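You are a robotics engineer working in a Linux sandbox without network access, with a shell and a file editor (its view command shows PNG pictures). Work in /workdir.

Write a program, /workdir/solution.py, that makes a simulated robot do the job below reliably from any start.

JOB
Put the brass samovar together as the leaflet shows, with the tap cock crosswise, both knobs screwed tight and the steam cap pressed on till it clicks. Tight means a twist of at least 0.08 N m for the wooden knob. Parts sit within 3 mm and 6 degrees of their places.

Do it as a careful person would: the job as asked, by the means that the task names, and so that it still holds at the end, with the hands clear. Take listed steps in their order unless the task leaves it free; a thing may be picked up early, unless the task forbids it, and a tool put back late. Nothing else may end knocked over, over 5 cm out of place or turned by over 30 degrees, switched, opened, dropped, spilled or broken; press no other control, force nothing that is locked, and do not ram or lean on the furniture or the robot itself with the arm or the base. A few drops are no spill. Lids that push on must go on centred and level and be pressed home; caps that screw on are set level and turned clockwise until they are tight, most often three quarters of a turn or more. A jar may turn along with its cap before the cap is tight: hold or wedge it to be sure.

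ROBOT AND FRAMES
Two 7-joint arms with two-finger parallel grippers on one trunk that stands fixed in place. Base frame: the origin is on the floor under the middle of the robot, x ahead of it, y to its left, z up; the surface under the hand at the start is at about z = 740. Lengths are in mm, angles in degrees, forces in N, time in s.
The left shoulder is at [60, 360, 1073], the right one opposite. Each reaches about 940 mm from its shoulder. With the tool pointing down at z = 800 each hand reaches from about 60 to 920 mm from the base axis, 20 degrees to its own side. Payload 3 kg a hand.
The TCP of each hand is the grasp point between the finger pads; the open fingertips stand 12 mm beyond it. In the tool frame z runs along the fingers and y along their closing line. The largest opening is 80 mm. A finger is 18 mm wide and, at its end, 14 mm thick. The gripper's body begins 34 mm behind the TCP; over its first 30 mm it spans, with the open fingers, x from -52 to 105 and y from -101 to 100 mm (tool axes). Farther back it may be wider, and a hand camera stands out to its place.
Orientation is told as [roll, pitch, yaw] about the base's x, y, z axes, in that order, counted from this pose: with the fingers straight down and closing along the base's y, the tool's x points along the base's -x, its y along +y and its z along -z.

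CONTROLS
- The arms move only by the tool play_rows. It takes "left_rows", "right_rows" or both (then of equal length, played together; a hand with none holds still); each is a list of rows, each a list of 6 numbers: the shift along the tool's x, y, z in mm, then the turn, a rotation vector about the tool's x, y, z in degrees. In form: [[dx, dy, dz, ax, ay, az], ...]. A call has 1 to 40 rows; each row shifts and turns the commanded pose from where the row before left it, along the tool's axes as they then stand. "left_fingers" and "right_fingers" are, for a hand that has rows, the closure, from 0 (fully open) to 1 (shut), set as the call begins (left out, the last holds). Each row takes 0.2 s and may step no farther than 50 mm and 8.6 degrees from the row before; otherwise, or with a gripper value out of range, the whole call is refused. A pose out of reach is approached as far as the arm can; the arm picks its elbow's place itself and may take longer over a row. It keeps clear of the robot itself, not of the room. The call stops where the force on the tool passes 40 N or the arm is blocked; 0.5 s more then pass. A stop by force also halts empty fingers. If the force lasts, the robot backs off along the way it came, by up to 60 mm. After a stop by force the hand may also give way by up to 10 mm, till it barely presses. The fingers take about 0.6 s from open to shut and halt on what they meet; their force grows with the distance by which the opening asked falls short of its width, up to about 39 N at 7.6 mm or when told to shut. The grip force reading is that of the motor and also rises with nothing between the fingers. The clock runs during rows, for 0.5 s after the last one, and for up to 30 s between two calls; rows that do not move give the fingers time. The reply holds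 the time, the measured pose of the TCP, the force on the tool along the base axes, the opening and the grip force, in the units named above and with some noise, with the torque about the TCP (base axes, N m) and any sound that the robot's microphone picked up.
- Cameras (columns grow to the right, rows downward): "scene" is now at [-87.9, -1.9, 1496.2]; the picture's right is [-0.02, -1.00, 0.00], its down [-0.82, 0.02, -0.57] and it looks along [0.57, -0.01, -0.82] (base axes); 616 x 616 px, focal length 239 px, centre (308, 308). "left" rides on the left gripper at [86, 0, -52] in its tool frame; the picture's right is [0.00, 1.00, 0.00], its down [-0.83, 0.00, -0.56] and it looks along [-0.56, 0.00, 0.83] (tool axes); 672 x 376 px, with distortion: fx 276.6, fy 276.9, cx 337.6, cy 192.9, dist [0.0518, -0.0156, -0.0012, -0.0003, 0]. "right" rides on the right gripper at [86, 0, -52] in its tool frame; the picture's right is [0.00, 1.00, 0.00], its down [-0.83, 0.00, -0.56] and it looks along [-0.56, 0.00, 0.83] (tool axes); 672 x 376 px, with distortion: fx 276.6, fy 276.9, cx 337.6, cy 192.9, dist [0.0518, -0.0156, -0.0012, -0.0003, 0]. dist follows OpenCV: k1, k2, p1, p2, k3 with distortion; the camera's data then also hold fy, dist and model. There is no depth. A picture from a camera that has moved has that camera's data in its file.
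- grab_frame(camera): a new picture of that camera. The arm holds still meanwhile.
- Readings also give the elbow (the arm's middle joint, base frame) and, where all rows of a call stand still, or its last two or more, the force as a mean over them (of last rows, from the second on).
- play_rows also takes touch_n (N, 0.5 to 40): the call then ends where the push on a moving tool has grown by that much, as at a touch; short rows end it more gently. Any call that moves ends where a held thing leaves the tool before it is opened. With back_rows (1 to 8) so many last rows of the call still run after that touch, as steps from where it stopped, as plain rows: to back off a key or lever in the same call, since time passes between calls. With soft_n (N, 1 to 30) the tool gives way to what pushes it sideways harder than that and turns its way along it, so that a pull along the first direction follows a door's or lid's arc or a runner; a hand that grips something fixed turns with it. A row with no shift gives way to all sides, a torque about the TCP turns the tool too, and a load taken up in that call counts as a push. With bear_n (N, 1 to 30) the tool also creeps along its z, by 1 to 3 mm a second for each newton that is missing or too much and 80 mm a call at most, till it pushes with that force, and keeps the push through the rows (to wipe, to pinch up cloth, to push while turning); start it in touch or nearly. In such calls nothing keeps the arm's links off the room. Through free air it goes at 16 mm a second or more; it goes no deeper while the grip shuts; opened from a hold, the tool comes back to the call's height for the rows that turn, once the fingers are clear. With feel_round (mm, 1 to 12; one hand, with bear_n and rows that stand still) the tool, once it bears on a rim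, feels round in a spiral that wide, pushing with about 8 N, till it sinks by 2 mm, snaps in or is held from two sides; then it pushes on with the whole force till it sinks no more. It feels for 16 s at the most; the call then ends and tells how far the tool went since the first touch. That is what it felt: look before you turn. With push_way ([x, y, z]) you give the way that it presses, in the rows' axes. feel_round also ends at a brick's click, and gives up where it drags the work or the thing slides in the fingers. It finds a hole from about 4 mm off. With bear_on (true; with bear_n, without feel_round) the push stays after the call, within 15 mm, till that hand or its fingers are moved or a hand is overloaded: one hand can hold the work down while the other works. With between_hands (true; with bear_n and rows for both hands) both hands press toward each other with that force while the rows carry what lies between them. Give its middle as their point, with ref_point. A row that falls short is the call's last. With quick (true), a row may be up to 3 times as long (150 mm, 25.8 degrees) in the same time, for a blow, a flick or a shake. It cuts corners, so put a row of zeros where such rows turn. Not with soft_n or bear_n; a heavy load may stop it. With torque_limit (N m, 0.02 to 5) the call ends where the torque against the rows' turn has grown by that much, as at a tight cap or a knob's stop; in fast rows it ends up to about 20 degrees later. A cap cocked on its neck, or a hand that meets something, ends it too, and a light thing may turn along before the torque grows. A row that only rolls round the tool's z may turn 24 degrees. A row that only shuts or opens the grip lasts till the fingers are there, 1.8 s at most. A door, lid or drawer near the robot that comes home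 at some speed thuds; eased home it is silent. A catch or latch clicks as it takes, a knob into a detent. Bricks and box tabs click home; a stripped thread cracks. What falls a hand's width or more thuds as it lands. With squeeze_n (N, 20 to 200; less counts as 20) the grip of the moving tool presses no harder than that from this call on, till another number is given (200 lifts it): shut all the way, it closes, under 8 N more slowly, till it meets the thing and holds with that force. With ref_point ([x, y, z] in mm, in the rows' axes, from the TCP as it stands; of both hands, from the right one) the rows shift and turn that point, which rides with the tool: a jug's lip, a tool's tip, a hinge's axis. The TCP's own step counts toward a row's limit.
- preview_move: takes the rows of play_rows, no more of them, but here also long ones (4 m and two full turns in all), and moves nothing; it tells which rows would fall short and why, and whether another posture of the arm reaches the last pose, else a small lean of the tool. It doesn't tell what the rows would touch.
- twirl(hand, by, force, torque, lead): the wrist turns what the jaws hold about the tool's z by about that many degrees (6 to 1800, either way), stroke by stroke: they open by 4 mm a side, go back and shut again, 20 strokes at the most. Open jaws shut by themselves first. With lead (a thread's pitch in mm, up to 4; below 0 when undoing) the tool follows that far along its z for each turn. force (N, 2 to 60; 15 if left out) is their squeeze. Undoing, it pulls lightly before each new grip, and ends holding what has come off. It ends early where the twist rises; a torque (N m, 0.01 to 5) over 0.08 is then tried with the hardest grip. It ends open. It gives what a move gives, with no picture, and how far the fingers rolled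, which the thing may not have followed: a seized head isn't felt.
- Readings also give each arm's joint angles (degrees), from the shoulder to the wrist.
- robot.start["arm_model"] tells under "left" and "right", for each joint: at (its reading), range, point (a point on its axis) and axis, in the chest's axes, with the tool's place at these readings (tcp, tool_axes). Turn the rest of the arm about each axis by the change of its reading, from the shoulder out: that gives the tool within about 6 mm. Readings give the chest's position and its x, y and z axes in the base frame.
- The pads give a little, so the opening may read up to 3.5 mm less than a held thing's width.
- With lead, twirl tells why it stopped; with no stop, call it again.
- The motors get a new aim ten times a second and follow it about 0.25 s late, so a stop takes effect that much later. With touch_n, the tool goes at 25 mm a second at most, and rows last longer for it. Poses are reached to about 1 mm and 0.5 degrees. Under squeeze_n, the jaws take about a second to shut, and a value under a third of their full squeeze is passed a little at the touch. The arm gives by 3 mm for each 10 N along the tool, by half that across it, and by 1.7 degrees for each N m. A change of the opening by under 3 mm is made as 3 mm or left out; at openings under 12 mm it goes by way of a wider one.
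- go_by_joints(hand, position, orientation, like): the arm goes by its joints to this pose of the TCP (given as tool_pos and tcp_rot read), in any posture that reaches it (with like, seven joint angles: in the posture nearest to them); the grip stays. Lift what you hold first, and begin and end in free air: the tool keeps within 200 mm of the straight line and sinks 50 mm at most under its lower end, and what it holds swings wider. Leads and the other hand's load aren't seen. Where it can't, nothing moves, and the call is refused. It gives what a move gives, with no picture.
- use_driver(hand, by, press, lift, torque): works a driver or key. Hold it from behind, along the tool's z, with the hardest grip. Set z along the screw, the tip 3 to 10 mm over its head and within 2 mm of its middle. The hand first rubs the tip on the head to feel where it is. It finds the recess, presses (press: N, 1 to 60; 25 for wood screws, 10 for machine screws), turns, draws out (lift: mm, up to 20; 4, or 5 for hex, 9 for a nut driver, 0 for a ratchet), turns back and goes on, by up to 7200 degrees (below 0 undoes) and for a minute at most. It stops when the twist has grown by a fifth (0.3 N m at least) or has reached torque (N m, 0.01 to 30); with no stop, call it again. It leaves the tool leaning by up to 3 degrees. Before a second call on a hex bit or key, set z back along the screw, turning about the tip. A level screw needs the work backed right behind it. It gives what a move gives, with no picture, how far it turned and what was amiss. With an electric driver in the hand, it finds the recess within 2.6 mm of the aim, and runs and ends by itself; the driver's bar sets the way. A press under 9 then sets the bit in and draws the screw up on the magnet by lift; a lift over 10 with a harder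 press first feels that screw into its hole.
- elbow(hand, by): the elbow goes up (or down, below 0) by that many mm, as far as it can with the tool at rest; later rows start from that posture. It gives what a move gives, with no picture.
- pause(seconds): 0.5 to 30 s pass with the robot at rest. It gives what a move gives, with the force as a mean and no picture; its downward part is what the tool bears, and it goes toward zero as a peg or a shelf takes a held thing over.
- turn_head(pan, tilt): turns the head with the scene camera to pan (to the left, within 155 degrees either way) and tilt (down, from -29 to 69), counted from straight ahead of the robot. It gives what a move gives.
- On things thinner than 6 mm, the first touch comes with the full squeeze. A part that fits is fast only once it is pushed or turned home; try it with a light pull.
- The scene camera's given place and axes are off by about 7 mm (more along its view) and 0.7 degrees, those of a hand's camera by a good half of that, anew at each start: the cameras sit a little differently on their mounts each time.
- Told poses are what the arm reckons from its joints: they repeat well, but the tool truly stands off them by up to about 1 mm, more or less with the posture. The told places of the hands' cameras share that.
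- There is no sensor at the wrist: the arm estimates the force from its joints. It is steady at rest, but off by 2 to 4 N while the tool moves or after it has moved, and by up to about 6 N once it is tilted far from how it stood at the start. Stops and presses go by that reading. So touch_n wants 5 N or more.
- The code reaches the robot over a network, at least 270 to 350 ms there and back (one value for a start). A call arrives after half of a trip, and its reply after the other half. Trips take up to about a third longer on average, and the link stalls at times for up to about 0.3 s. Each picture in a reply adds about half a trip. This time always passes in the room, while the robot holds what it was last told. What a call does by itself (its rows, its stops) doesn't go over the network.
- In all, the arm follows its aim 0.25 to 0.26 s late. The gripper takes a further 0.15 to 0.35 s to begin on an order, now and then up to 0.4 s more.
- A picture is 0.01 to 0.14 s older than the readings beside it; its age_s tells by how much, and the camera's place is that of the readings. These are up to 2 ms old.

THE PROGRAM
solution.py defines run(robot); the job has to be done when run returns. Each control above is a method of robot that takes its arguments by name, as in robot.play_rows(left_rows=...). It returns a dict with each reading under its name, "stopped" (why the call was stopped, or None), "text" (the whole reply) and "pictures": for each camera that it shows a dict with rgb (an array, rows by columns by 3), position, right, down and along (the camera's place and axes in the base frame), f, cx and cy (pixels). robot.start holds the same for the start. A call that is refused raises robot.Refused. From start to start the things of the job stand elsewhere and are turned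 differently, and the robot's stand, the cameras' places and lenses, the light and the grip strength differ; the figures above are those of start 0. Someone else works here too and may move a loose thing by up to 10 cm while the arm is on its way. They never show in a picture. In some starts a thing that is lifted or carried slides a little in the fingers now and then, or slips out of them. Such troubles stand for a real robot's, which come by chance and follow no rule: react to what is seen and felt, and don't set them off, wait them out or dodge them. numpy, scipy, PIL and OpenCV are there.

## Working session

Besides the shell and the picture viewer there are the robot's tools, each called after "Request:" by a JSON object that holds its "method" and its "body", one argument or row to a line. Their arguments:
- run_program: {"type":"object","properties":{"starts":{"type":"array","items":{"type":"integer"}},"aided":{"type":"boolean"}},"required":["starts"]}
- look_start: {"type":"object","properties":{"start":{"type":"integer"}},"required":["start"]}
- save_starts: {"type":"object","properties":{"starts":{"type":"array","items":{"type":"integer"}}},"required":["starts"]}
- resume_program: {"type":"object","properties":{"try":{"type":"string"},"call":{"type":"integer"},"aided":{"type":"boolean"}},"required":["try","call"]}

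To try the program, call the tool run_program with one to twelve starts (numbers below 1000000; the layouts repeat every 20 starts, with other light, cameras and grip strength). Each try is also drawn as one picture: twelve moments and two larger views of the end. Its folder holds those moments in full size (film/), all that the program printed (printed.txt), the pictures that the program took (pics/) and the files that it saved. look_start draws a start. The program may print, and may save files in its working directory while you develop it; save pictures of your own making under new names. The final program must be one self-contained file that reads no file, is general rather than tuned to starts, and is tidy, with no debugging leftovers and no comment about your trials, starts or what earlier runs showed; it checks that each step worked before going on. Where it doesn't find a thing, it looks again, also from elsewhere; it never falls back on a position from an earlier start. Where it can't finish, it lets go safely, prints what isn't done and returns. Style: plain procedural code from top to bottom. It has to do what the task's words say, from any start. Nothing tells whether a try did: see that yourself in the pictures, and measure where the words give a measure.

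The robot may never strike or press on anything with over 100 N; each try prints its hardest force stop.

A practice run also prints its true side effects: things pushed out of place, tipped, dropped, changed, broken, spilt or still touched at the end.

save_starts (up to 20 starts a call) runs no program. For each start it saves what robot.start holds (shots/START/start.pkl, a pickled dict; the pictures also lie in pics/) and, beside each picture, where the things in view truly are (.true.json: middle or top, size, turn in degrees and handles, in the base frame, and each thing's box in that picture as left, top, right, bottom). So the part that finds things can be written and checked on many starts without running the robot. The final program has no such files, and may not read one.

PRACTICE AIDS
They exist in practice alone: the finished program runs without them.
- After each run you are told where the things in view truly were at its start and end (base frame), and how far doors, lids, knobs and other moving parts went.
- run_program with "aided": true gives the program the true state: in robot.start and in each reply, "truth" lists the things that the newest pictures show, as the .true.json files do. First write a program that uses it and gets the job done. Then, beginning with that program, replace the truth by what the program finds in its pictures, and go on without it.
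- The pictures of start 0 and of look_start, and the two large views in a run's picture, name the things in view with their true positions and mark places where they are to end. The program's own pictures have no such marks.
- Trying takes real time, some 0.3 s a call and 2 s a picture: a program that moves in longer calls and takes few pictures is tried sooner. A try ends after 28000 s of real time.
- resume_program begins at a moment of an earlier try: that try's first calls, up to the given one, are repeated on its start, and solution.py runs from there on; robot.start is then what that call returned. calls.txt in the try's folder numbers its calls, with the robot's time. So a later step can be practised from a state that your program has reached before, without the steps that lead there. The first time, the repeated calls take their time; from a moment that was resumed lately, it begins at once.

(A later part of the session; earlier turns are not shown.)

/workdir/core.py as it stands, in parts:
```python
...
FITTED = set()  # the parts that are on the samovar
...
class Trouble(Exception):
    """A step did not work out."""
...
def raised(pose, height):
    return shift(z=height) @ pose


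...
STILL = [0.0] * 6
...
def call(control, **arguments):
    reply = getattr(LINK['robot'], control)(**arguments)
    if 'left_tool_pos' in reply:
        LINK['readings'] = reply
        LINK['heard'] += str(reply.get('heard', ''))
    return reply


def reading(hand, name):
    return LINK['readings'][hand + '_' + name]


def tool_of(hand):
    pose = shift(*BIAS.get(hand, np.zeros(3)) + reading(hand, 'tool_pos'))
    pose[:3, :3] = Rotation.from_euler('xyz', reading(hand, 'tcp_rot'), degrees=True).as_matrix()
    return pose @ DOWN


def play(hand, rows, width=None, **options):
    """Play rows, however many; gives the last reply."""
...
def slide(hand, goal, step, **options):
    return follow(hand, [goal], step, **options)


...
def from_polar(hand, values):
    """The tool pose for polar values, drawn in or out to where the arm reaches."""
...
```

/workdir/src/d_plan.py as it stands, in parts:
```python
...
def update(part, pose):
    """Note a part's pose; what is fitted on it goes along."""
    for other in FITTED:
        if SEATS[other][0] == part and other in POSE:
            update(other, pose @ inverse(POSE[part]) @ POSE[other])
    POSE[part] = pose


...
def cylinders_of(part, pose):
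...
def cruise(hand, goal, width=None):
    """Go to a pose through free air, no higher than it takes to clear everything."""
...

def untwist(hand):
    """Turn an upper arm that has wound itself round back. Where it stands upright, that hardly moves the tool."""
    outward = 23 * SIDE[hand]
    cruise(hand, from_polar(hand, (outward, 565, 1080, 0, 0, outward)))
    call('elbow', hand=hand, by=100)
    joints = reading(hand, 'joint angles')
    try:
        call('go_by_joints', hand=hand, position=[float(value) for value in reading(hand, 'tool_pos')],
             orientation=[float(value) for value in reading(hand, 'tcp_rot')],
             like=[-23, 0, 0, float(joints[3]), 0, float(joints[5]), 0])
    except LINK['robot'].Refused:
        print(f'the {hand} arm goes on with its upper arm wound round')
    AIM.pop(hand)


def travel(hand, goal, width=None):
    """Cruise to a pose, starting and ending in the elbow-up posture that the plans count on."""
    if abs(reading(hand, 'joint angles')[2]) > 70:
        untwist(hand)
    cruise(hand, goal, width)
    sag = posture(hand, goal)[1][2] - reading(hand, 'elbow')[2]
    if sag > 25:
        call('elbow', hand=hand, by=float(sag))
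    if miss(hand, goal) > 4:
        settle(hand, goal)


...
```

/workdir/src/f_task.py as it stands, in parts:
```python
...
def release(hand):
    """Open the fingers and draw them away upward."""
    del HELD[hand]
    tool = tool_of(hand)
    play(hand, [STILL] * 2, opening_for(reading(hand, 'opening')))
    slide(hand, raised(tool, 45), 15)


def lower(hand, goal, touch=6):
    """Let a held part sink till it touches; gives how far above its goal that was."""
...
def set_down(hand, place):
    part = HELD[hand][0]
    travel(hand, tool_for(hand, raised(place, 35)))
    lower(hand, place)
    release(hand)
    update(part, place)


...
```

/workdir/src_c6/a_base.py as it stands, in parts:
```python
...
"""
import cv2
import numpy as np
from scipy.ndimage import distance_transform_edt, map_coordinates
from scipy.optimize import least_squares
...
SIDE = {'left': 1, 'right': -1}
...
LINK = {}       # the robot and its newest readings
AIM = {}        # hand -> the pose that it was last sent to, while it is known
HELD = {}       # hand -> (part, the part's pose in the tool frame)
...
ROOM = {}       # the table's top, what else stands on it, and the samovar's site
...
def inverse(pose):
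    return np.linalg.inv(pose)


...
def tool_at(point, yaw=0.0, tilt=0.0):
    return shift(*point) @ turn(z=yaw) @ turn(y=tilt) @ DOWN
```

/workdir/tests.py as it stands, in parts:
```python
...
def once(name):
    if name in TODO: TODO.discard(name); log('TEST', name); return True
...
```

```bash
cd /workdir; python3 - <<'E'
f='src/d_plan.py'
s=open(f).read()
a=s.index('def untwist('); b=s.index('def travel(')
s=s[:a]+'''def untwist(hand):
    """Turn an upper arm that has wound itself round back. Where it stands upright, that hardly moves the tool."""
    outward = 23 * SIDE[hand]
    cruise(hand, from_polar(hand, (outward, 565, 1080, 0, 0, outward)))
    for distance, height in ((620, 1140), (505, 1140), (565, 1160), (620, 1180), (505, 1180)):
        goal = from_polar(hand, (outward, distance, height, 0, 0, outward))
        if abs(reading(hand, 'joint angles')[2]) > 30:
            with suppress(LINK['robot'].Refused):
                call('go_by_joints', hand=hand, position=goal[:3, 3].tolist(), orientation=[0, 0, outward],
                     like=[-23, 0, 0, 110, 0, 70, 0])
    AIM.pop(hand)


'''+s[b:]
open(f,'w').write(s)
f='src/a_base.py'
s=open(f).read()
s=s.replace('"""\nimport cv2\n','"""\nfrom contextlib import suppress\n\nimport cv2\n')
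open(f,'w').write(s)
E
cat > e10.py <<'E'
def run(robot):
    LINK.update(robot=robot, readings=robot.start, heard='')
    ROOM['clutter'] = np.array([[601., -20, 160, 962]])
    _c = call
    def show(control, **k):
        try: r = _c(control, **k)
        except robot.Refused as e: print('REFUSED', k.get('position')); raise
        print(control, r['clock'], r['left_tool_pos'], r['left_joint angles'], r['stopped']); return r
    globals()['call'] = show
    HELD['left'] = ('knob 1', inverse(tool_at((0, 0, 31))))
    untwist('left')
    for k in range(3):
        for like in ([150, -10, -150, 110, 0, 70, 0], [-150, -10, 150, 110, 0, 70, 0], [120, -20, -100, 110, 0, 70, 0])[k:k + 1]:
            with suppress(robot.Refused):
                call('go_by_joints', hand='left', position=[600 + 10 * k, 590, 1170], orientation=[0, 0, 23], like=like)
        AIM.pop('left', None)
        untwist('left')
E
python3 build.py e10.py
```

```text
(no output)
```

Request:
{"method": "resume_program", "body": {
  "try": "017_start132",
  "call": 208
}}

```text
start 132: the program ran to its end; ended at 549 s after 9 calls; force stops 0; side effects: csam knob1 is still touched; picture: runs/020_start132/film.png
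truly, at the start (base frame, mm): samovar foot middle [736.0, -18.0, 771.0], turned -104.0 degrees; fire grate middle [557.0, 188.0, 753.0], turned 4.0 degrees; samovar boiler middle [876.0, 272.0, 824.0], turned 54.0 degrees; tap cock middle [494.0, 279.0, 769.0], turned -22.0 degrees; samovar lid middle [701.0, -229.0, 754.0], turned -174.0 degrees; samovar crown middle [495.0, -273.0, 760.0], turned -134.0 degrees; small teapot middle [510.0, -457.0, 776.0], turned 156.0 degrees; small teapot lid middle [699.0, -381.0, 755.0], turned 29.0 degrees; wooden knob middle [826.0, -170.0, 751.0], turned -46.0 degrees; wooden knob middle [528.0, -354.0, 751.0], turned 151.0 degrees; steam cap middle [642.0, 327.0, 748.0], turned -148.0 degrees; leaflet middle [965.0, -254.0, 873.0], turned -91.0 degrees
truly, at the end (base frame, mm): samovar foot middle [601.0, -20.0, 771.0], turned -134.0 degrees; samovar boiler middle [562.0, -21.0, 878.0], turned -88.0 degrees; tap cock middle [480.0, -24.0, 855.0], turned -88.0 degrees; samovar lid middle [601.0, -19.0, 927.0], turned -85.0 degrees; samovar crown middle [495.0, -273.0, 760.0], turned -134.0 degrees; small teapot middle [510.0, -457.0, 776.0], turned 156.0 degrees; small teapot lid middle [699.0, -381.0, 755.0], turned 29.0 degrees; wooden knob middle [826.0, -170.0, 751.0], turned -46.0 degrees; wooden knob middle [579.0, 581.0, 1065.0], turned 3.0 degrees
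play_rows 537.6 [579.7, 580.4, 1080.6] [109.8, -3.6, -131.9, 114.1, -2.9, 63.4, 1.9] None
REFUSED [630.713009140513, 602.2532996633497, 1140.0]
go_by_joints 543.0 [524.9, 557.4, 1140.0] [-22.3, -9.8, -0.6, 119.4, -0.2, 70.4, 0.2] None
REFUSED [600, 590, 1170]
play_rows 545.7 [580.5, 580.3, 1080.7] [-21.9, 2.6, -1.0, 113.9, -0.1, 63.5, 0.1] None
REFUSED [610, 590, 1170]
play_rows 547.3 [579.4, 580.6, 1079.1] [-21.9, 2.5, -1.1, 114.2, -0.1, 63.3, 0.1] None
REFUSED [620, 590, 1170]
play_rows 548.9 [580.1, 581.4, 1080.2] [-22.0, 2.8, -1.1, 113.7, 0.5, 63.8, -0.8] None
```

```bash
cd /workdir; python3 - <<'E'
def sub(f,a,b):
    s=open(f).read(); assert s.count(a)==1,(f,a,s.count(a)); open(f,'w').write(s.replace(a,b))
sub('src/d_plan.py',"((620, 1140), (505, 1140), (565, 1160), (620, 1180), (505, 1180))","((505, 1140), (565, 1140), (470, 1160), (620, 1160), (505, 1180))")
sub('src/f_task.py',"""    lower(hand, place)
    release(hand)
""","""    if lower(hand, place) > 9:
        ROOM['clutter'] = np.vstack([ROOM['clutter'], cylinders_of(part, place)])
        raise Trouble(f'something is in the way under the {part}')
    release(hand)
""")
s=open('tests.py').read()
import re
s=re.sub(r"TESTS = .*\n","TESTS = {5: 'knob lidturn', 6: 'crown', 10: 'crown', 16: 'dropboiler', 17: 'dropgrate droplid', 18: 'blindknob1 blindteapot', 19: 'dropknob1 dropcrown'}\n",s)
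s+='''
_hover = hover
def hover(hand, goal, height):
    _hover(hand, goal, height)
    if once('drop' + HELD[hand][0].replace(' ', '')):
        play(hand, [STILL] * 3, 80); slide(hand, raised(tool_of(hand), 45), 15); play(hand, [STILL] * 3, 0)
        raise Trouble('test drop')
_inspect = inspect
def inspect(hand, part):
    if once('blind' + part.replace(' ', '')):
        FITTED.discard(part); raise Trouble('test blind')
    return _inspect(hand, part)
'''
open('tests.py','w').write(s)
E
grep -h -A4 ">set_down" runs/017_start*/log.txt | grep -B1 -A0 "xxx"; grep -h -A6 ">set_down" runs/017_start*/log.txt | grep "<lower" | awk '{print $NF}' | sort -n | tr '\n' ' '
python3 build.py tail.py tests.py; python3 -c "import solution"; rm -f log.txt
```

```text
-5.13 -4.71 -4.08 -2.84 -2.78 -1.77 -1.46 -1.40 -1.35 -1.28 -1.23 -0.63 -0.61 -0.60 -0.59 -0.58 -0.53 -0.51 -0.47 -0.37 -0.35 -0.34 -0.33 -0.27 -0.26 -0.21 -0.20 -0.16 -0.14 -0.13 -0.12 -0.12 -0.10 -0.10 -0.09 -0.06 -0.05 -0.05 -0.00 0.03 0.03 0.08 0.11 0.11 0.14 0.15 0.21 0.21 0.35 0.45 0.47 0.47 0.50 0.52 0.53 0.55 0.97 1.00 1.15 1.19 1.27 1.38 1.50 1.52 1.69 2.41 3.19 4.15 4.42 33.43 
```

```bash
cd /workdir; ls; wc -l src/*.py solution.py
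```

```text
build.py
cal1.py
cal4.pkl
core.py
dev.py
e1.py
e10.py
e2.py
e3.py
e4.py
e5.py
e6.py
e7.py
e8.py
e9.py
lg.sh
lib.py
lib2.py
montage.py
pics
prof.py
runs
shots
solution.py
src
src_c4
src_c5
src_c6
start0
t.py
t1.py
t10.py
t11.py
t12.py
t13.py
t14.py
t15.py
t16.py
t17.py
t2.py
t3.py
t4.py
t5.py
t6.py
t7.py
t8.py
t9.py
tail.py
tests.py
v1.py
view1.py
view2.py
vis.py
    97 src/a_base.py
   136 src/b_parts.py
   305 src/b_vision.py
   203 src/c_motion.py
   320 src/d_plan.py
   245 src/e_look.py
   380 src/f_task.py
  1817 solution.py
  3503 total
```

Request:
{"method": "run_program", "body": {
  "starts": [136,137,138,139,140,141,142,143,145,146,150,152],
  "aided": true
}}

```text
start 136: the program ran to its end; ended at 1115 s after 441 calls; force stops 0; side effects: none; picture: runs/021_start136/film.png
truly, at the start (base frame, mm): samovar foot middle [712.0, 80.0, 771.0], turned 71.0 degrees; fire grate middle [552.0, 8.0, 753.0], turned -6.0 degrees; samovar boiler middle [770.0, 324.0, 824.0], turned 91.0 degrees; tap cock middle [416.0, 434.0, 769.0], turned 43.0 degrees; samovar lid middle [708.0, -125.0, 754.0], turned -4.0 degrees; samovar crown middle [478.0, -113.0, 760.0], turned -94.0 degrees; small teapot middle [532.0, -364.0, 776.0], turned 146.0 degrees; small teapot lid middle [707.0, -377.0, 755.0], turned -81.0 degrees; wooden knob middle [418.0, 77.0, 751.0], turned -64.0 degrees; wooden knob middle [423.0, -206.0, 751.0], turned -152.0 degrees; steam cap middle [570.0, -157.0, 748.0], turned 55.0 degrees
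truly, at the end (base frame, mm): samovar foot middle [641.0, -1.0, 771.0], turned 69.0 degrees; samovar boiler middle [595.0, -24.0, 879.0], turned -86.0 degrees; tap cock middle [461.0, 460.0, 769.0], turned 30.0 degrees; samovar lid middle [846.0, 463.0, 754.0], turned 30.0 degrees; samovar crown middle [478.0, -113.0, 760.0], turned -94.0 degrees; small teapot middle [532.0, -364.0, 776.0], turned 146.0 degrees; small teapot lid middle [707.0, -377.0, 755.0], turned -81.0 degrees; wooden knob middle [640.0, -279.0, 757.0], turned 0.0 degrees; wooden knob middle [423.0, -206.0, 751.0], turned -152.0 degrees; steam cap middle [461.0, 200.0, 751.0], turned -170.0 degrees
TEST ['dropboiler']
the left hand was stopped on its way (stopped in row 6 (left hand): the held thing left the tool; the commanded pose is now the measured one)
the left hand was stopped (stopped in row 4 (left hand): the held thing left the tool; the commanded pose is now the measured one)
the left hand was stopped (stopped in row 4 (left hand): the held thing left the tool; the commanded pose is now the measured one)
the left hand was stopped on its way (stopped in row 19 (left hand): the held thing left the tool; the commanded pose is now the measured one)
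the left hand was stopped (stopped in row 4 (left hand): the held thing left the tool; the commanded pose is now the measured one)
test drop
the boiler is not on the foot
1745, in run
    try: _run(robot)
         ~~~~^^^^^^^
  File "solution.py", line 1676, in run
    take_stock()
    ~~~~~~~~~~^^
  File "solution.py", line 1707, in g
    try: r = f(*a, **k)
             ~^^^^^^^^^
  File "solution.py", line 1212, in take_stock
    find_parts(views)
    ~~~~~~~~~~^^^^^^^
  File "solution.py", line 1173, in find_parts
    find_samovar(views)
    ~~~~~~~~~~~~^^^^^^^
  File "solution.py", line 1707, in g
    try: r = f(*a, **k)
             ~^^^^^^^^^
  File "solution.py", line 1160, in find_samovar
    update('foot', shift(*(pose - POSE['boiler'])[:2, 3]) @ POSE['foot'])
                                                            ~~~~^^^^^^^^
KeyError: 'foot'

END 12 1115.0 real 1066

start 137: the program ran to its end; ended at 1614 s after 509 calls; force stops 0; side effects: none; picture: runs/021_start137/film.png
truly, at the start (base frame, mm): samovar foot middle [784.0, 10.0, 771.0], turned 166.0 degrees; fire grate middle [505.0, -99.0, 753.0], turned -124.0 degrees; samovar boiler middle [737.0, 249.0, 824.0], turned 7.0 degrees; tap cock middle [548.0, 176.0, 769.0], turned 168.0 degrees; samovar lid middle [765.0, -191.0, 754.0], turned -103.0 degrees; samovar crown middle [612.0, -504.0, 760.0], turned 172.0 degrees; small teapot middle [781.0, -483.0, 776.0], turned -17.0 degrees; small teapot lid middle [538.0, -323.0, 755.0], turned 74.0 degrees; wooden knob middle [575.0, -217.0, 751.0], turned -115.0 degrees; wooden knob middle [502.0, -245.0, 751.0], turned -137.0 degrees; steam cap middle [537.0, 232.0, 748.0], turned 153.0 degrees; leaflet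 middle [978.0, -346.0, 873.0], turned -89.0 degrees
truly, at the end (base frame, mm): samovar foot middle [641.0, 0.0, 771.0], turned 136.0 degrees; samovar boiler middle [600.0, -1.0, 878.0], turned -89.0 degrees; tap cock middle [519.0, -2.0, 855.0], turned 91.0 degrees; samovar lid middle [640.0, 1.0, 927.0], turned -90.0 degrees; samovar crown middle [640.0, 0.0, 962.0], turned 173.0 degrees; small teapot middle [640.0, 3.0, 1008.0], turned -89.0 degrees; small teapot lid middle [640.0, 0.0, 1052.0], turned 44.0 degrees; wooden knob middle [641.0, -57.0, 942.0], turned 138.0 degrees; wooden knob middle [640.0, 59.0, 942.0], turned -39.0 degrees; steam cap middle [696.0, 1.0, 936.0], turned -41.0 degrees
TEST ['dropgrate', 'droplid']
test drop
test drop
the samovar is put together
END 0 1614.0 real 1782

start 138: the program ran to its end; ended at 1964 s after 650 calls; force stops 0; side effects: none; picture: runs/021_start138/film.png
truly, at the start (base frame, mm): samovar foot middle [562.0, 55.0, 771.0], turned 84.0 degrees; fire grate middle [708.0, 71.0, 753.0], turned 3.0 degrees; samovar boiler middle [704.0, 372.0, 824.0], turned 14.0 degrees; tap cock middle [716.0, 174.0, 769.0], turned 5.0 degrees; samovar lid middle [730.0, -130.0, 754.0], turned 92.0 degrees; samovar crown middle [540.0, -136.0, 760.0], turned 103.0 degrees; small teapot middle [541.0, -332.0, 776.0], turned 7.0 degrees; small teapot lid middle [731.0, -332.0, 755.0], turned -65.0 degrees; wooden knob middle [434.0, -56.0, 751.0], turned 65.0 degrees; wooden knob middle [614.0, -53.0, 751.0], turned 176.0 degrees; steam cap middle [800.0, 43.0, 748.0], turned -33.0 degrees; leaflet middle [963.0, -109.0, 873.0], turned -88.0 degrees
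truly, at the end (base frame, mm): samovar foot middle [581.0, -1.0, 771.0], turned 53.0 degrees; samovar boiler middle [541.0, -1.0, 878.0], turned -90.0 degrees; tap cock middle [459.0, -2.0, 855.0], turned 93.0 degrees; samovar lid middle [582.0, -1.0, 927.0], turned -90.0 degrees; samovar crown middle [581.0, -1.0, 962.0], turned 84.0 degrees; small teapot middle [582.0, 2.0, 1008.0], turned -87.0 degrees; small teapot lid middle [582.0, -2.0, 1052.0], turned -93.0 degrees; wooden knob middle [582.0, -59.0, 942.0], turned 28.0 degrees; wooden knob middle [582.0, 57.0, 942.0], turned 136.0 degrees
TEST ['blindknob1', 'blindteapot']
the left hand was stopped on its way (stopped in row 21 (left hand): the held thing left the tool; the commanded pose is now the measured one)
the left hand was stopped on its way (stopped in row 11 (left hand): the held thing left the tool; the commanded pose is now the measured one)
test blind
the left hand was stopped on its way (stopped in row 15 (left hand): the held thing left the tool; the commanded pose is now the measured one)
test blind
the samovar is put together
END 0 1964.0 real 2108

start 139: the program ran to its end; ended at 1652 s after 535 calls; force stops 0; side effects: none; picture: runs/021_start139/film.png
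truly, at the start (base frame, mm): samovar foot middle [630.0, 94.0, 771.0], turned -10.0 degrees; fire grate middle [404.0, 221.0, 753.0], turned -23.0 degrees; samovar boiler middle [784.0, 344.0, 824.0], turned 98.0 degrees; tap cock middle [486.0, 502.0, 769.0], turned -119.0 degrees; samovar lid middle [666.0, -154.0, 754.0], turned 177.0 degrees; samovar crown middle [517.0, -36.0, 760.0], turned 99.0 degrees; small teapot middle [436.0, -232.0, 776.0], turned 119.0 degrees; small teapot lid middle [586.0, -321.0, 755.0], turned 127.0 degrees; wooden knob middle [541.0, -138.0, 751.0], turned -123.0 degrees; wooden knob middle [482.0, 70.0, 751.0], turned 175.0 degrees; steam cap middle [437.0, 46.0, 748.0], turned -4.0 degrees; leaflet middle [878.0, -135.0, 873.0], turned -91.0 degrees
truly, at the end (base frame, mm): samovar foot middle [581.0, 0.0, 771.0], turned -41.0 degrees; samovar boiler middle [541.0, -1.0, 878.0], turned -89.0 degrees; tap cock middle [459.0, -2.0, 855.0], turned -89.0 degrees; samovar lid middle [582.0, 0.0, 927.0], turned -88.0 degrees; samovar crown middle [581.0, 0.0, 962.0], turned 100.0 degrees; small teapot middle [581.0, 3.0, 1008.0], turned -90.0 degrees; small teapot lid middle [581.0, 0.0, 1052.0], turned 96.0 degrees; wooden knob middle [580.0, 58.0, 942.0], turned -54.0 degrees; wooden knob middle [583.0, -58.0, 942.0], turned -52.0 degrees; steam cap middle [637.0, 1.0, 936.0], turned 31.0 degrees
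TEST ['dropcrown', 'dropknob1']
test drop
test drop
the samovar is put together
END 0 1651.9 real 1795

start 140: the program ran to its end; ended at 1553 s after 486 calls; force stops 0; side effects: none; picture: runs/021_start140/film.png
truly, at the start (base frame, mm): samovar foot middle [729.0, 130.0, 771.0], turned -100.0 degrees; fire grate middle [490.0, 236.0, 753.0], turned 172.0 degrees; samovar boiler middle [723.0, 479.0, 824.0], turned -147.0 degrees; tap cock middle [450.0, 130.0, 769.0], turned -25.0 degrees; samovar lid middle [683.0, -153.0, 754.0], turned -3.0 degrees; samovar crown middle [539.0, 109.0, 760.0], turned 60.0 degrees; small teapot middle [555.0, -382.0, 776.0], turned 58.0 degrees; small teapot lid middle [685.0, -398.0, 755.0], turned -121.0 degrees; wooden knob middle [619.0, 240.0, 751.0], turned 30.0 degrees; wooden knob middle [748.0, 16.0, 751.0], turned 44.0 degrees
truly, at the end (base frame, mm): samovar foot middle [581.0, 0.0, 771.0], turned -130.0 degrees; samovar boiler middle [541.0, -3.0, 878.0], turned -88.0 degrees; tap cock middle [460.0, -5.0, 855.0], turned -88.0 degrees; samovar lid middle [582.0, -1.0, 927.0], turned -87.0 degrees; samovar crown middle [581.0, -1.0, 962.0], turned 47.0 degrees; small teapot middle [581.0, 3.0, 1008.0], turned -88.0 degrees; small teapot lid middle [581.0, -1.0, 1052.0], turned -148.0 degrees; wooden knob middle [585.0, -59.0, 942.0], turned 77.0 degrees; wooden knob middle [579.0, 56.0, 942.0], turned 10.0 degrees; steam cap middle [638.0, 1.0, 936.0], turned 16.0 degrees
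TEST []
the samovar is put together
END 0 1552.8 real 1726

start 141: the program ran to its end; ended at 1479 s after 468 calls; force stops 0; side effects: none; picture: runs/021_start141/film.png
truly, at the start (base frame, mm): samovar foot middle [683.0, 185.0, 771.0], turned -78.0 degrees; fire grate middle [409.0, 247.0, 753.0], turned -98.0 degrees; samovar boiler middle [595.0, 399.0, 824.0], turned 0.0 degrees; tap cock middle [560.0, 208.0, 769.0], turned -22.0 degrees; samovar lid middle [639.0, -93.0, 754.0], turned -28.0 degrees; samovar crown middle [405.0, -229.0, 760.0], turned 45.0 degrees; small teapot middle [543.0, -286.0, 776.0], turned -76.0 degrees; small teapot lid middle [474.0, -94.0, 755.0], turned 53.0 degrees; wooden knob middle [552.0, 119.0, 751.0], turned 126.0 degrees; wooden knob middle [474.0, 110.0, 751.0], turned 162.0 degrees; steam cap middle [442.0, 422.0, 748.0], turned -25.0 degrees; leaflet middle [889.0, -39.0, 873.0], turned -93.0 degrees
truly, at the end (base frame, mm): samovar foot middle [640.0, 0.0, 771.0], turned -78.0 degrees; samovar boiler middle [601.0, 1.0, 878.0], turned -92.0 degrees; tap cock middle [519.0, 3.0, 855.0], turned 89.0 degrees; samovar lid middle [641.0, 0.0, 927.0], turned -90.0 degrees; samovar crown middle [641.0, 0.0, 962.0], turned 28.0 degrees; small teapot middle [640.0, 3.0, 1008.0], turned -91.0 degrees; small teapot lid middle [641.0, 0.0, 1052.0], turned 21.0 degrees; wooden knob middle [641.0, 58.0, 942.0], turned 48.0 degrees; wooden knob middle [641.0, -58.0, 942.0], turned -1.0 degrees
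TEST []
the samovar is put together
END 0 1478.9 real 1690

start 142: the program ran to its end; ended at 1457 s after 465 calls; force stops 0; side effects: none; picture: runs/021_start142/film.png
truly, at the start (base frame, mm): samovar foot middle [812.0, 178.0, 771.0], turned 163.0 degrees; fire grate middle [606.0, 233.0, 753.0], turned -91.0 degrees; samovar boiler middle [841.0, 454.0, 824.0], turned 160.0 degrees; tap cock middle [654.0, 534.0, 769.0], turned 170.0 degrees; samovar lid middle [757.0, -45.0, 754.0], turned 98.0 degrees; samovar crown middle [862.0, -237.0, 760.0], turned 1.0 degrees; small teapot middle [657.0, -255.0, 776.0], turned -172.0 degrees; small teapot lid middle [560.0, 0.0, 755.0], turned 152.0 degrees; wooden knob middle [566.0, 417.0, 751.0], turned 59.0 degrees; wooden knob middle [531.0, -158.0, 751.0], turned 102.0 degrees; steam cap middle [641.0, -35.0, 748.0], turned 86.0 degrees; leaflet middle [1057.0, -149.0, 873.0], turned -92.0 degrees
truly, at the end (base frame, mm): samovar foot middle [581.0, 1.0, 771.0], turned 163.0 degrees; samovar boiler middle [542.0, 1.0, 878.0], turned -90.0 degrees; tap cock middle [460.0, 2.0, 855.0], turned -92.0 degrees; samovar lid middle [582.0, 1.0, 927.0], turned -91.0 degrees; samovar crown middle [581.0, 1.0, 962.0], turned 39.0 degrees; small teapot middle [581.0, 3.0, 1008.0], turned -91.0 degrees; small teapot lid middle [581.0, -1.0, 1052.0], turned 121.0 degrees; wooden knob middle [581.0, -57.0, 942.0], turned -43.0 degrees; wooden knob middle [583.0, 59.0, 942.0], turned -66.0 degrees
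TEST []
the samovar is put together
END 0 1457.1 real 1635

start 143: the program ran to its end; ended at 1851 s after 600 calls; force stops 0; side effects: none; picture: runs/021_start143/film.png
truly, at the start (base frame, mm): samovar foot middle [595.0, 9.0, 771.0], turned 89.0 degrees; fire grate middle [429.0, 269.0, 753.0], turned 4.0 degrees; samovar boiler middle [651.0, 261.0, 824.0], turned 164.0 degrees; tap cock middle [488.0, -38.0, 769.0], turned -90.0 degrees; samovar lid middle [634.0, -207.0, 754.0], turned -66.0 degrees; samovar crown middle [388.0, -36.0, 760.0], turned 161.0 degrees; small teapot middle [585.0, -429.0, 776.0], turned -12.0 degrees; small teapot lid middle [421.0, -464.0, 755.0], turned 11.0 degrees; wooden knob middle [389.0, -221.0, 751.0], turned 48.0 degrees; wooden knob middle [726.0, -9.0, 751.0], turned -108.0 degrees; steam cap middle [442.0, -192.0, 748.0], turned -129.0 degrees
truly, at the end (base frame, mm): samovar foot middle [621.0, 39.0, 771.0], turned 89.0 degrees; samovar boiler middle [582.0, 40.0, 878.0], turned -91.0 degrees; tap cock middle [500.0, 42.0, 855.0], turned 92.0 degrees; samovar lid middle [622.0, 39.0, 927.0], turned -91.0 degrees; samovar crown middle [621.0, 38.0, 962.0], turned -170.0 degrees; small teapot middle [622.0, 42.0, 1008.0], turned -92.0 degrees; small teapot lid middle [622.0, 38.0, 1052.0], turned -21.0 degrees; wooden knob middle [622.0, -19.0, 942.0], turned -88.0 degrees; wooden knob middle [623.0, 97.0, 942.0], turned -64.0 degrees
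TEST []
the left hand was stopped on its way (stopped in row 4 (left hand): the held thing left the tool; the commanded pose is now the measured one)
the right hand was stopped (stopped in row 4 (right hand): the held thing left the tool; the commanded pose is now the measured one)
the left hand was stopped (stopped in row 4 (left hand): the held thing left the tool; the commanded pose is now the measured one)
the samovar is put together
END 0 1851.2 real 1980

start 145: the program ran to its end; ended at 1768 s after 579 calls; force stops 0; side effects: none; picture: runs/021_start145/film.png
truly, at the start (base frame, mm): samovar foot middle [591.0, -18.0, 771.0], turned -70.0 degrees; fire grate middle [414.0, 101.0, 753.0], turned -60.0 degrees; samovar boiler middle [677.0, 256.0, 824.0], turned -170.0 degrees; tap cock middle [375.0, 176.0, 769.0], turned -138.0 degrees; samovar lid middle [534.0, -245.0, 754.0], turned -90.0 degrees; samovar crown middle [423.0, -443.0, 760.0], turned 152.0 degrees; small teapot middle [366.0, -246.0, 776.0], turned -87.0 degrees; small teapot lid middle [586.0, -473.0, 755.0], turned -121.0 degrees; wooden knob middle [458.0, -9.0, 751.0], turned -149.0 degrees; wooden knob middle [323.0, 67.0, 751.0], turned 23.0 degrees; leaflet middle [819.0, -259.0, 873.0], turned -86.0 degrees
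truly, at the end (base frame, mm): samovar foot middle [591.0, -18.0, 771.0], turned -70.0 degrees; samovar boiler middle [552.0, -20.0, 878.0], turned -88.0 degrees; tap cock middle [469.0, -23.0, 855.0], turned 92.0 degrees; samovar lid middle [593.0, -19.0, 927.0], turned -90.0 degrees; samovar crown middle [592.0, -18.0, 962.0], turned 154.0 degrees; small teapot middle [592.0, -14.0, 1008.0], turned -88.0 degrees; small teapot lid middle [592.0, -18.0, 1052.0], turned -149.0 degrees; wooden knob middle [592.0, -77.0, 942.0], turned -27.0 degrees; wooden knob middle [593.0, 39.0, 942.0], turned 65.0 degrees
TEST ['knob', 'lidturn']
test set up
the left hand did not get the knob 2
the samovar is put together
END 0 1768.0 real 1927

start 146: the program ran to its end; ended at 2722 s after 1130 calls; force stops 0; side effects: none; picture: runs/021_start146/film.png
truly, at the start (base frame, mm): samovar foot middle [630.0, 214.0, 771.0], turned -43.0 degrees; fire grate middle [479.0, 271.0, 753.0], turned -80.0 degrees; samovar boiler middle [692.0, 525.0, 824.0], turned -154.0 degrees; tap cock middle [386.0, 436.0, 769.0], turned 70.0 degrees; samovar lid middle [542.0, 11.0, 754.0], turned 93.0 degrees; samovar crown middle [655.0, -350.0, 760.0], turned -174.0 degrees; small teapot middle [441.0, -318.0, 776.0], turned 148.0 degrees; small teapot lid middle [624.0, -145.0, 755.0], turned 129.0 degrees; wooden knob middle [379.0, 94.0, 751.0], turned -38.0 degrees; wooden knob middle [395.0, -16.0, 751.0], turned 57.0 degrees; steam cap middle [491.0, 408.0, 748.0], turned -15.0 degrees; leaflet middle [857.0, -153.0, 873.0], turned -82.0 degrees
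truly, at the end (base frame, mm): samovar foot middle [642.0, -1.0, 771.0], turned -43.0 degrees; samovar boiler middle [603.0, -2.0, 878.0], turned -89.0 degrees; tap cock middle [521.0, -4.0, 855.0], turned -91.0 degrees; samovar lid middle [644.0, -1.0, 927.0], turned -87.0 degrees; samovar crown middle [643.0, -1.0, 972.0], turned 43.0 degrees; small teapot middle [643.0, 2.0, 1015.0], turned -94.0 degrees; small teapot lid middle [560.0, -420.0, 755.0], turned 129.0 degrees; wooden knob middle [641.0, 57.0, 942.0], turned 36.0 degrees; wooden knob middle [646.0, -59.0, 942.0], turned 52.0 degrees; steam cap middle [700.0, 2.0, 936.0], turned 66.0 degrees
TEST ['crown']
test set up
the left hand was stopped on its way (stopped in row 25 (left hand): the held thing left the tool; the commanded pose is now the measured one)
the right hand was stopped on its way (stopped in row 9 (right hand): the held thing left the tool; the commanded pose is now the measured one)
the left hand was stopped on its way (stopped in row 10 (left hand): the held thing left the tool; the commanded pose is now the measured one)
the crown does not go into its place
the right hand does not get to its goal
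the teapot is not on the crown
the teapot is not on the crown
the teapot is not on the crown
the teapot is not on the crown
the teapot is not on the crown
the teapot is not on the crown
not done: cock, teapot, teapot lid
END 3 2722.2 real 2954

start 150: the program ran to its end; ended at 1953 s after 646 calls; force stops 0; side effects: none; picture: runs/021_start150/film.png
truly, at the start (base frame, mm): samovar foot middle [793.0, 136.0, 771.0], turned -126.0 degrees; fire grate middle [443.0, 160.0, 753.0], turned -91.0 degrees; samovar boiler middle [744.0, 438.0, 824.0], turned 96.0 degrees; tap cock middle [555.0, 115.0, 769.0], turned 70.0 degrees; samovar lid middle [577.0, -61.0, 754.0], turned -30.0 degrees; samovar crown middle [561.0, -353.0, 760.0], turned -120.0 degrees; small teapot middle [428.0, -307.0, 776.0], turned 64.0 degrees; small teapot lid middle [789.0, -319.0, 755.0], turned -17.0 degrees; wooden knob middle [551.0, -235.0, 751.0], turned -50.0 degrees; wooden knob middle [661.0, 189.0, 751.0], turned -131.0 degrees; steam cap middle [548.0, 312.0, 748.0], turned -28.0 degrees; leaflet middle [973.0, -195.0, 873.0], turned -93.0 degrees
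truly, at the end (base frame, mm): samovar foot middle [619.0, 19.0, 771.0], turned -126.0 degrees; samovar boiler middle [579.0, 18.0, 878.0], turned -89.0 degrees; tap cock middle [498.0, 16.0, 855.0], turned -88.0 degrees; samovar lid middle [620.0, 19.0, 927.0], turned -86.0 degrees; samovar crown middle [619.0, 19.0, 962.0], turned 20.0 degrees; small teapot middle [619.0, 23.0, 1008.0], turned -89.0 degrees; small teapot lid middle [619.0, 19.0, 1052.0], turned -40.0 degrees; wooden knob middle [624.0, -39.0, 942.0], turned -116.0 degrees; wooden knob middle [615.0, 77.0, 942.0], turned 72.0 degrees
TEST ['crown']
test set up
the left hand was stopped on its way (stopped in row 40 (left hand): the held thing left the tool; the commanded pose is now the measured one)
the right hand was stopped on its way (stopped in row 37 (right hand): the held thing left the tool; the commanded pose is now the measured one)
the teapot is not on the crown
the samovar is put together
END 0 1953.0 real 2111

start 152: the program ran to its end; ended at 1538 s after 484 calls; force stops 0; side effects: none; picture: runs/021_start152/film.png
truly, at the start (base frame, mm): samovar foot middle [736.0, -18.0, 771.0], turned -104.0 degrees; fire grate middle [557.0, 188.0, 753.0], turned 4.0 degrees; samovar boiler middle [876.0, 272.0, 824.0], turned 54.0 degrees; tap cock middle [494.0, 279.0, 769.0], turned -22.0 degrees; samovar lid middle [701.0, -229.0, 754.0], turned -174.0 degrees; samovar crown middle [495.0, -273.0, 760.0], turned -134.0 degrees; small teapot middle [510.0, -457.0, 776.0], turned 156.0 degrees; small teapot lid middle [699.0, -381.0, 755.0], turned 29.0 degrees; wooden knob middle [826.0, -170.0, 751.0], turned -46.0 degrees; wooden knob middle [528.0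, -354.0, 751.0], turned 151.0 degrees; steam cap middle [642.0, 327.0, 748.0], turned -148.0 degrees
truly, at the end (base frame, mm): samovar foot middle [601.0, -20.0, 771.0], turned -134.0 degrees; samovar boiler middle [561.0, -22.0, 878.0], turned -86.0 degrees; tap cock middle [479.0, -28.0, 855.0], turned -89.0 degrees; samovar lid middle [602.0, -19.0, 927.0], turned -85.0 degrees; samovar crown middle [601.0, -19.0, 962.0], turned -116.0 degrees; small teapot middle [601.0, -16.0, 1008.0], turned -86.0 degrees; small teapot lid middle [602.0, -19.0, 1052.0], turned 2.0 degrees; wooden knob middle [596.0, 39.0, 942.0], turned -69.0 degrees; wooden knob middle [607.0, -77.0, 942.0], turned -80.0 degrees
TEST []
the samovar is put together
END 0 1537.9 real 1747
```

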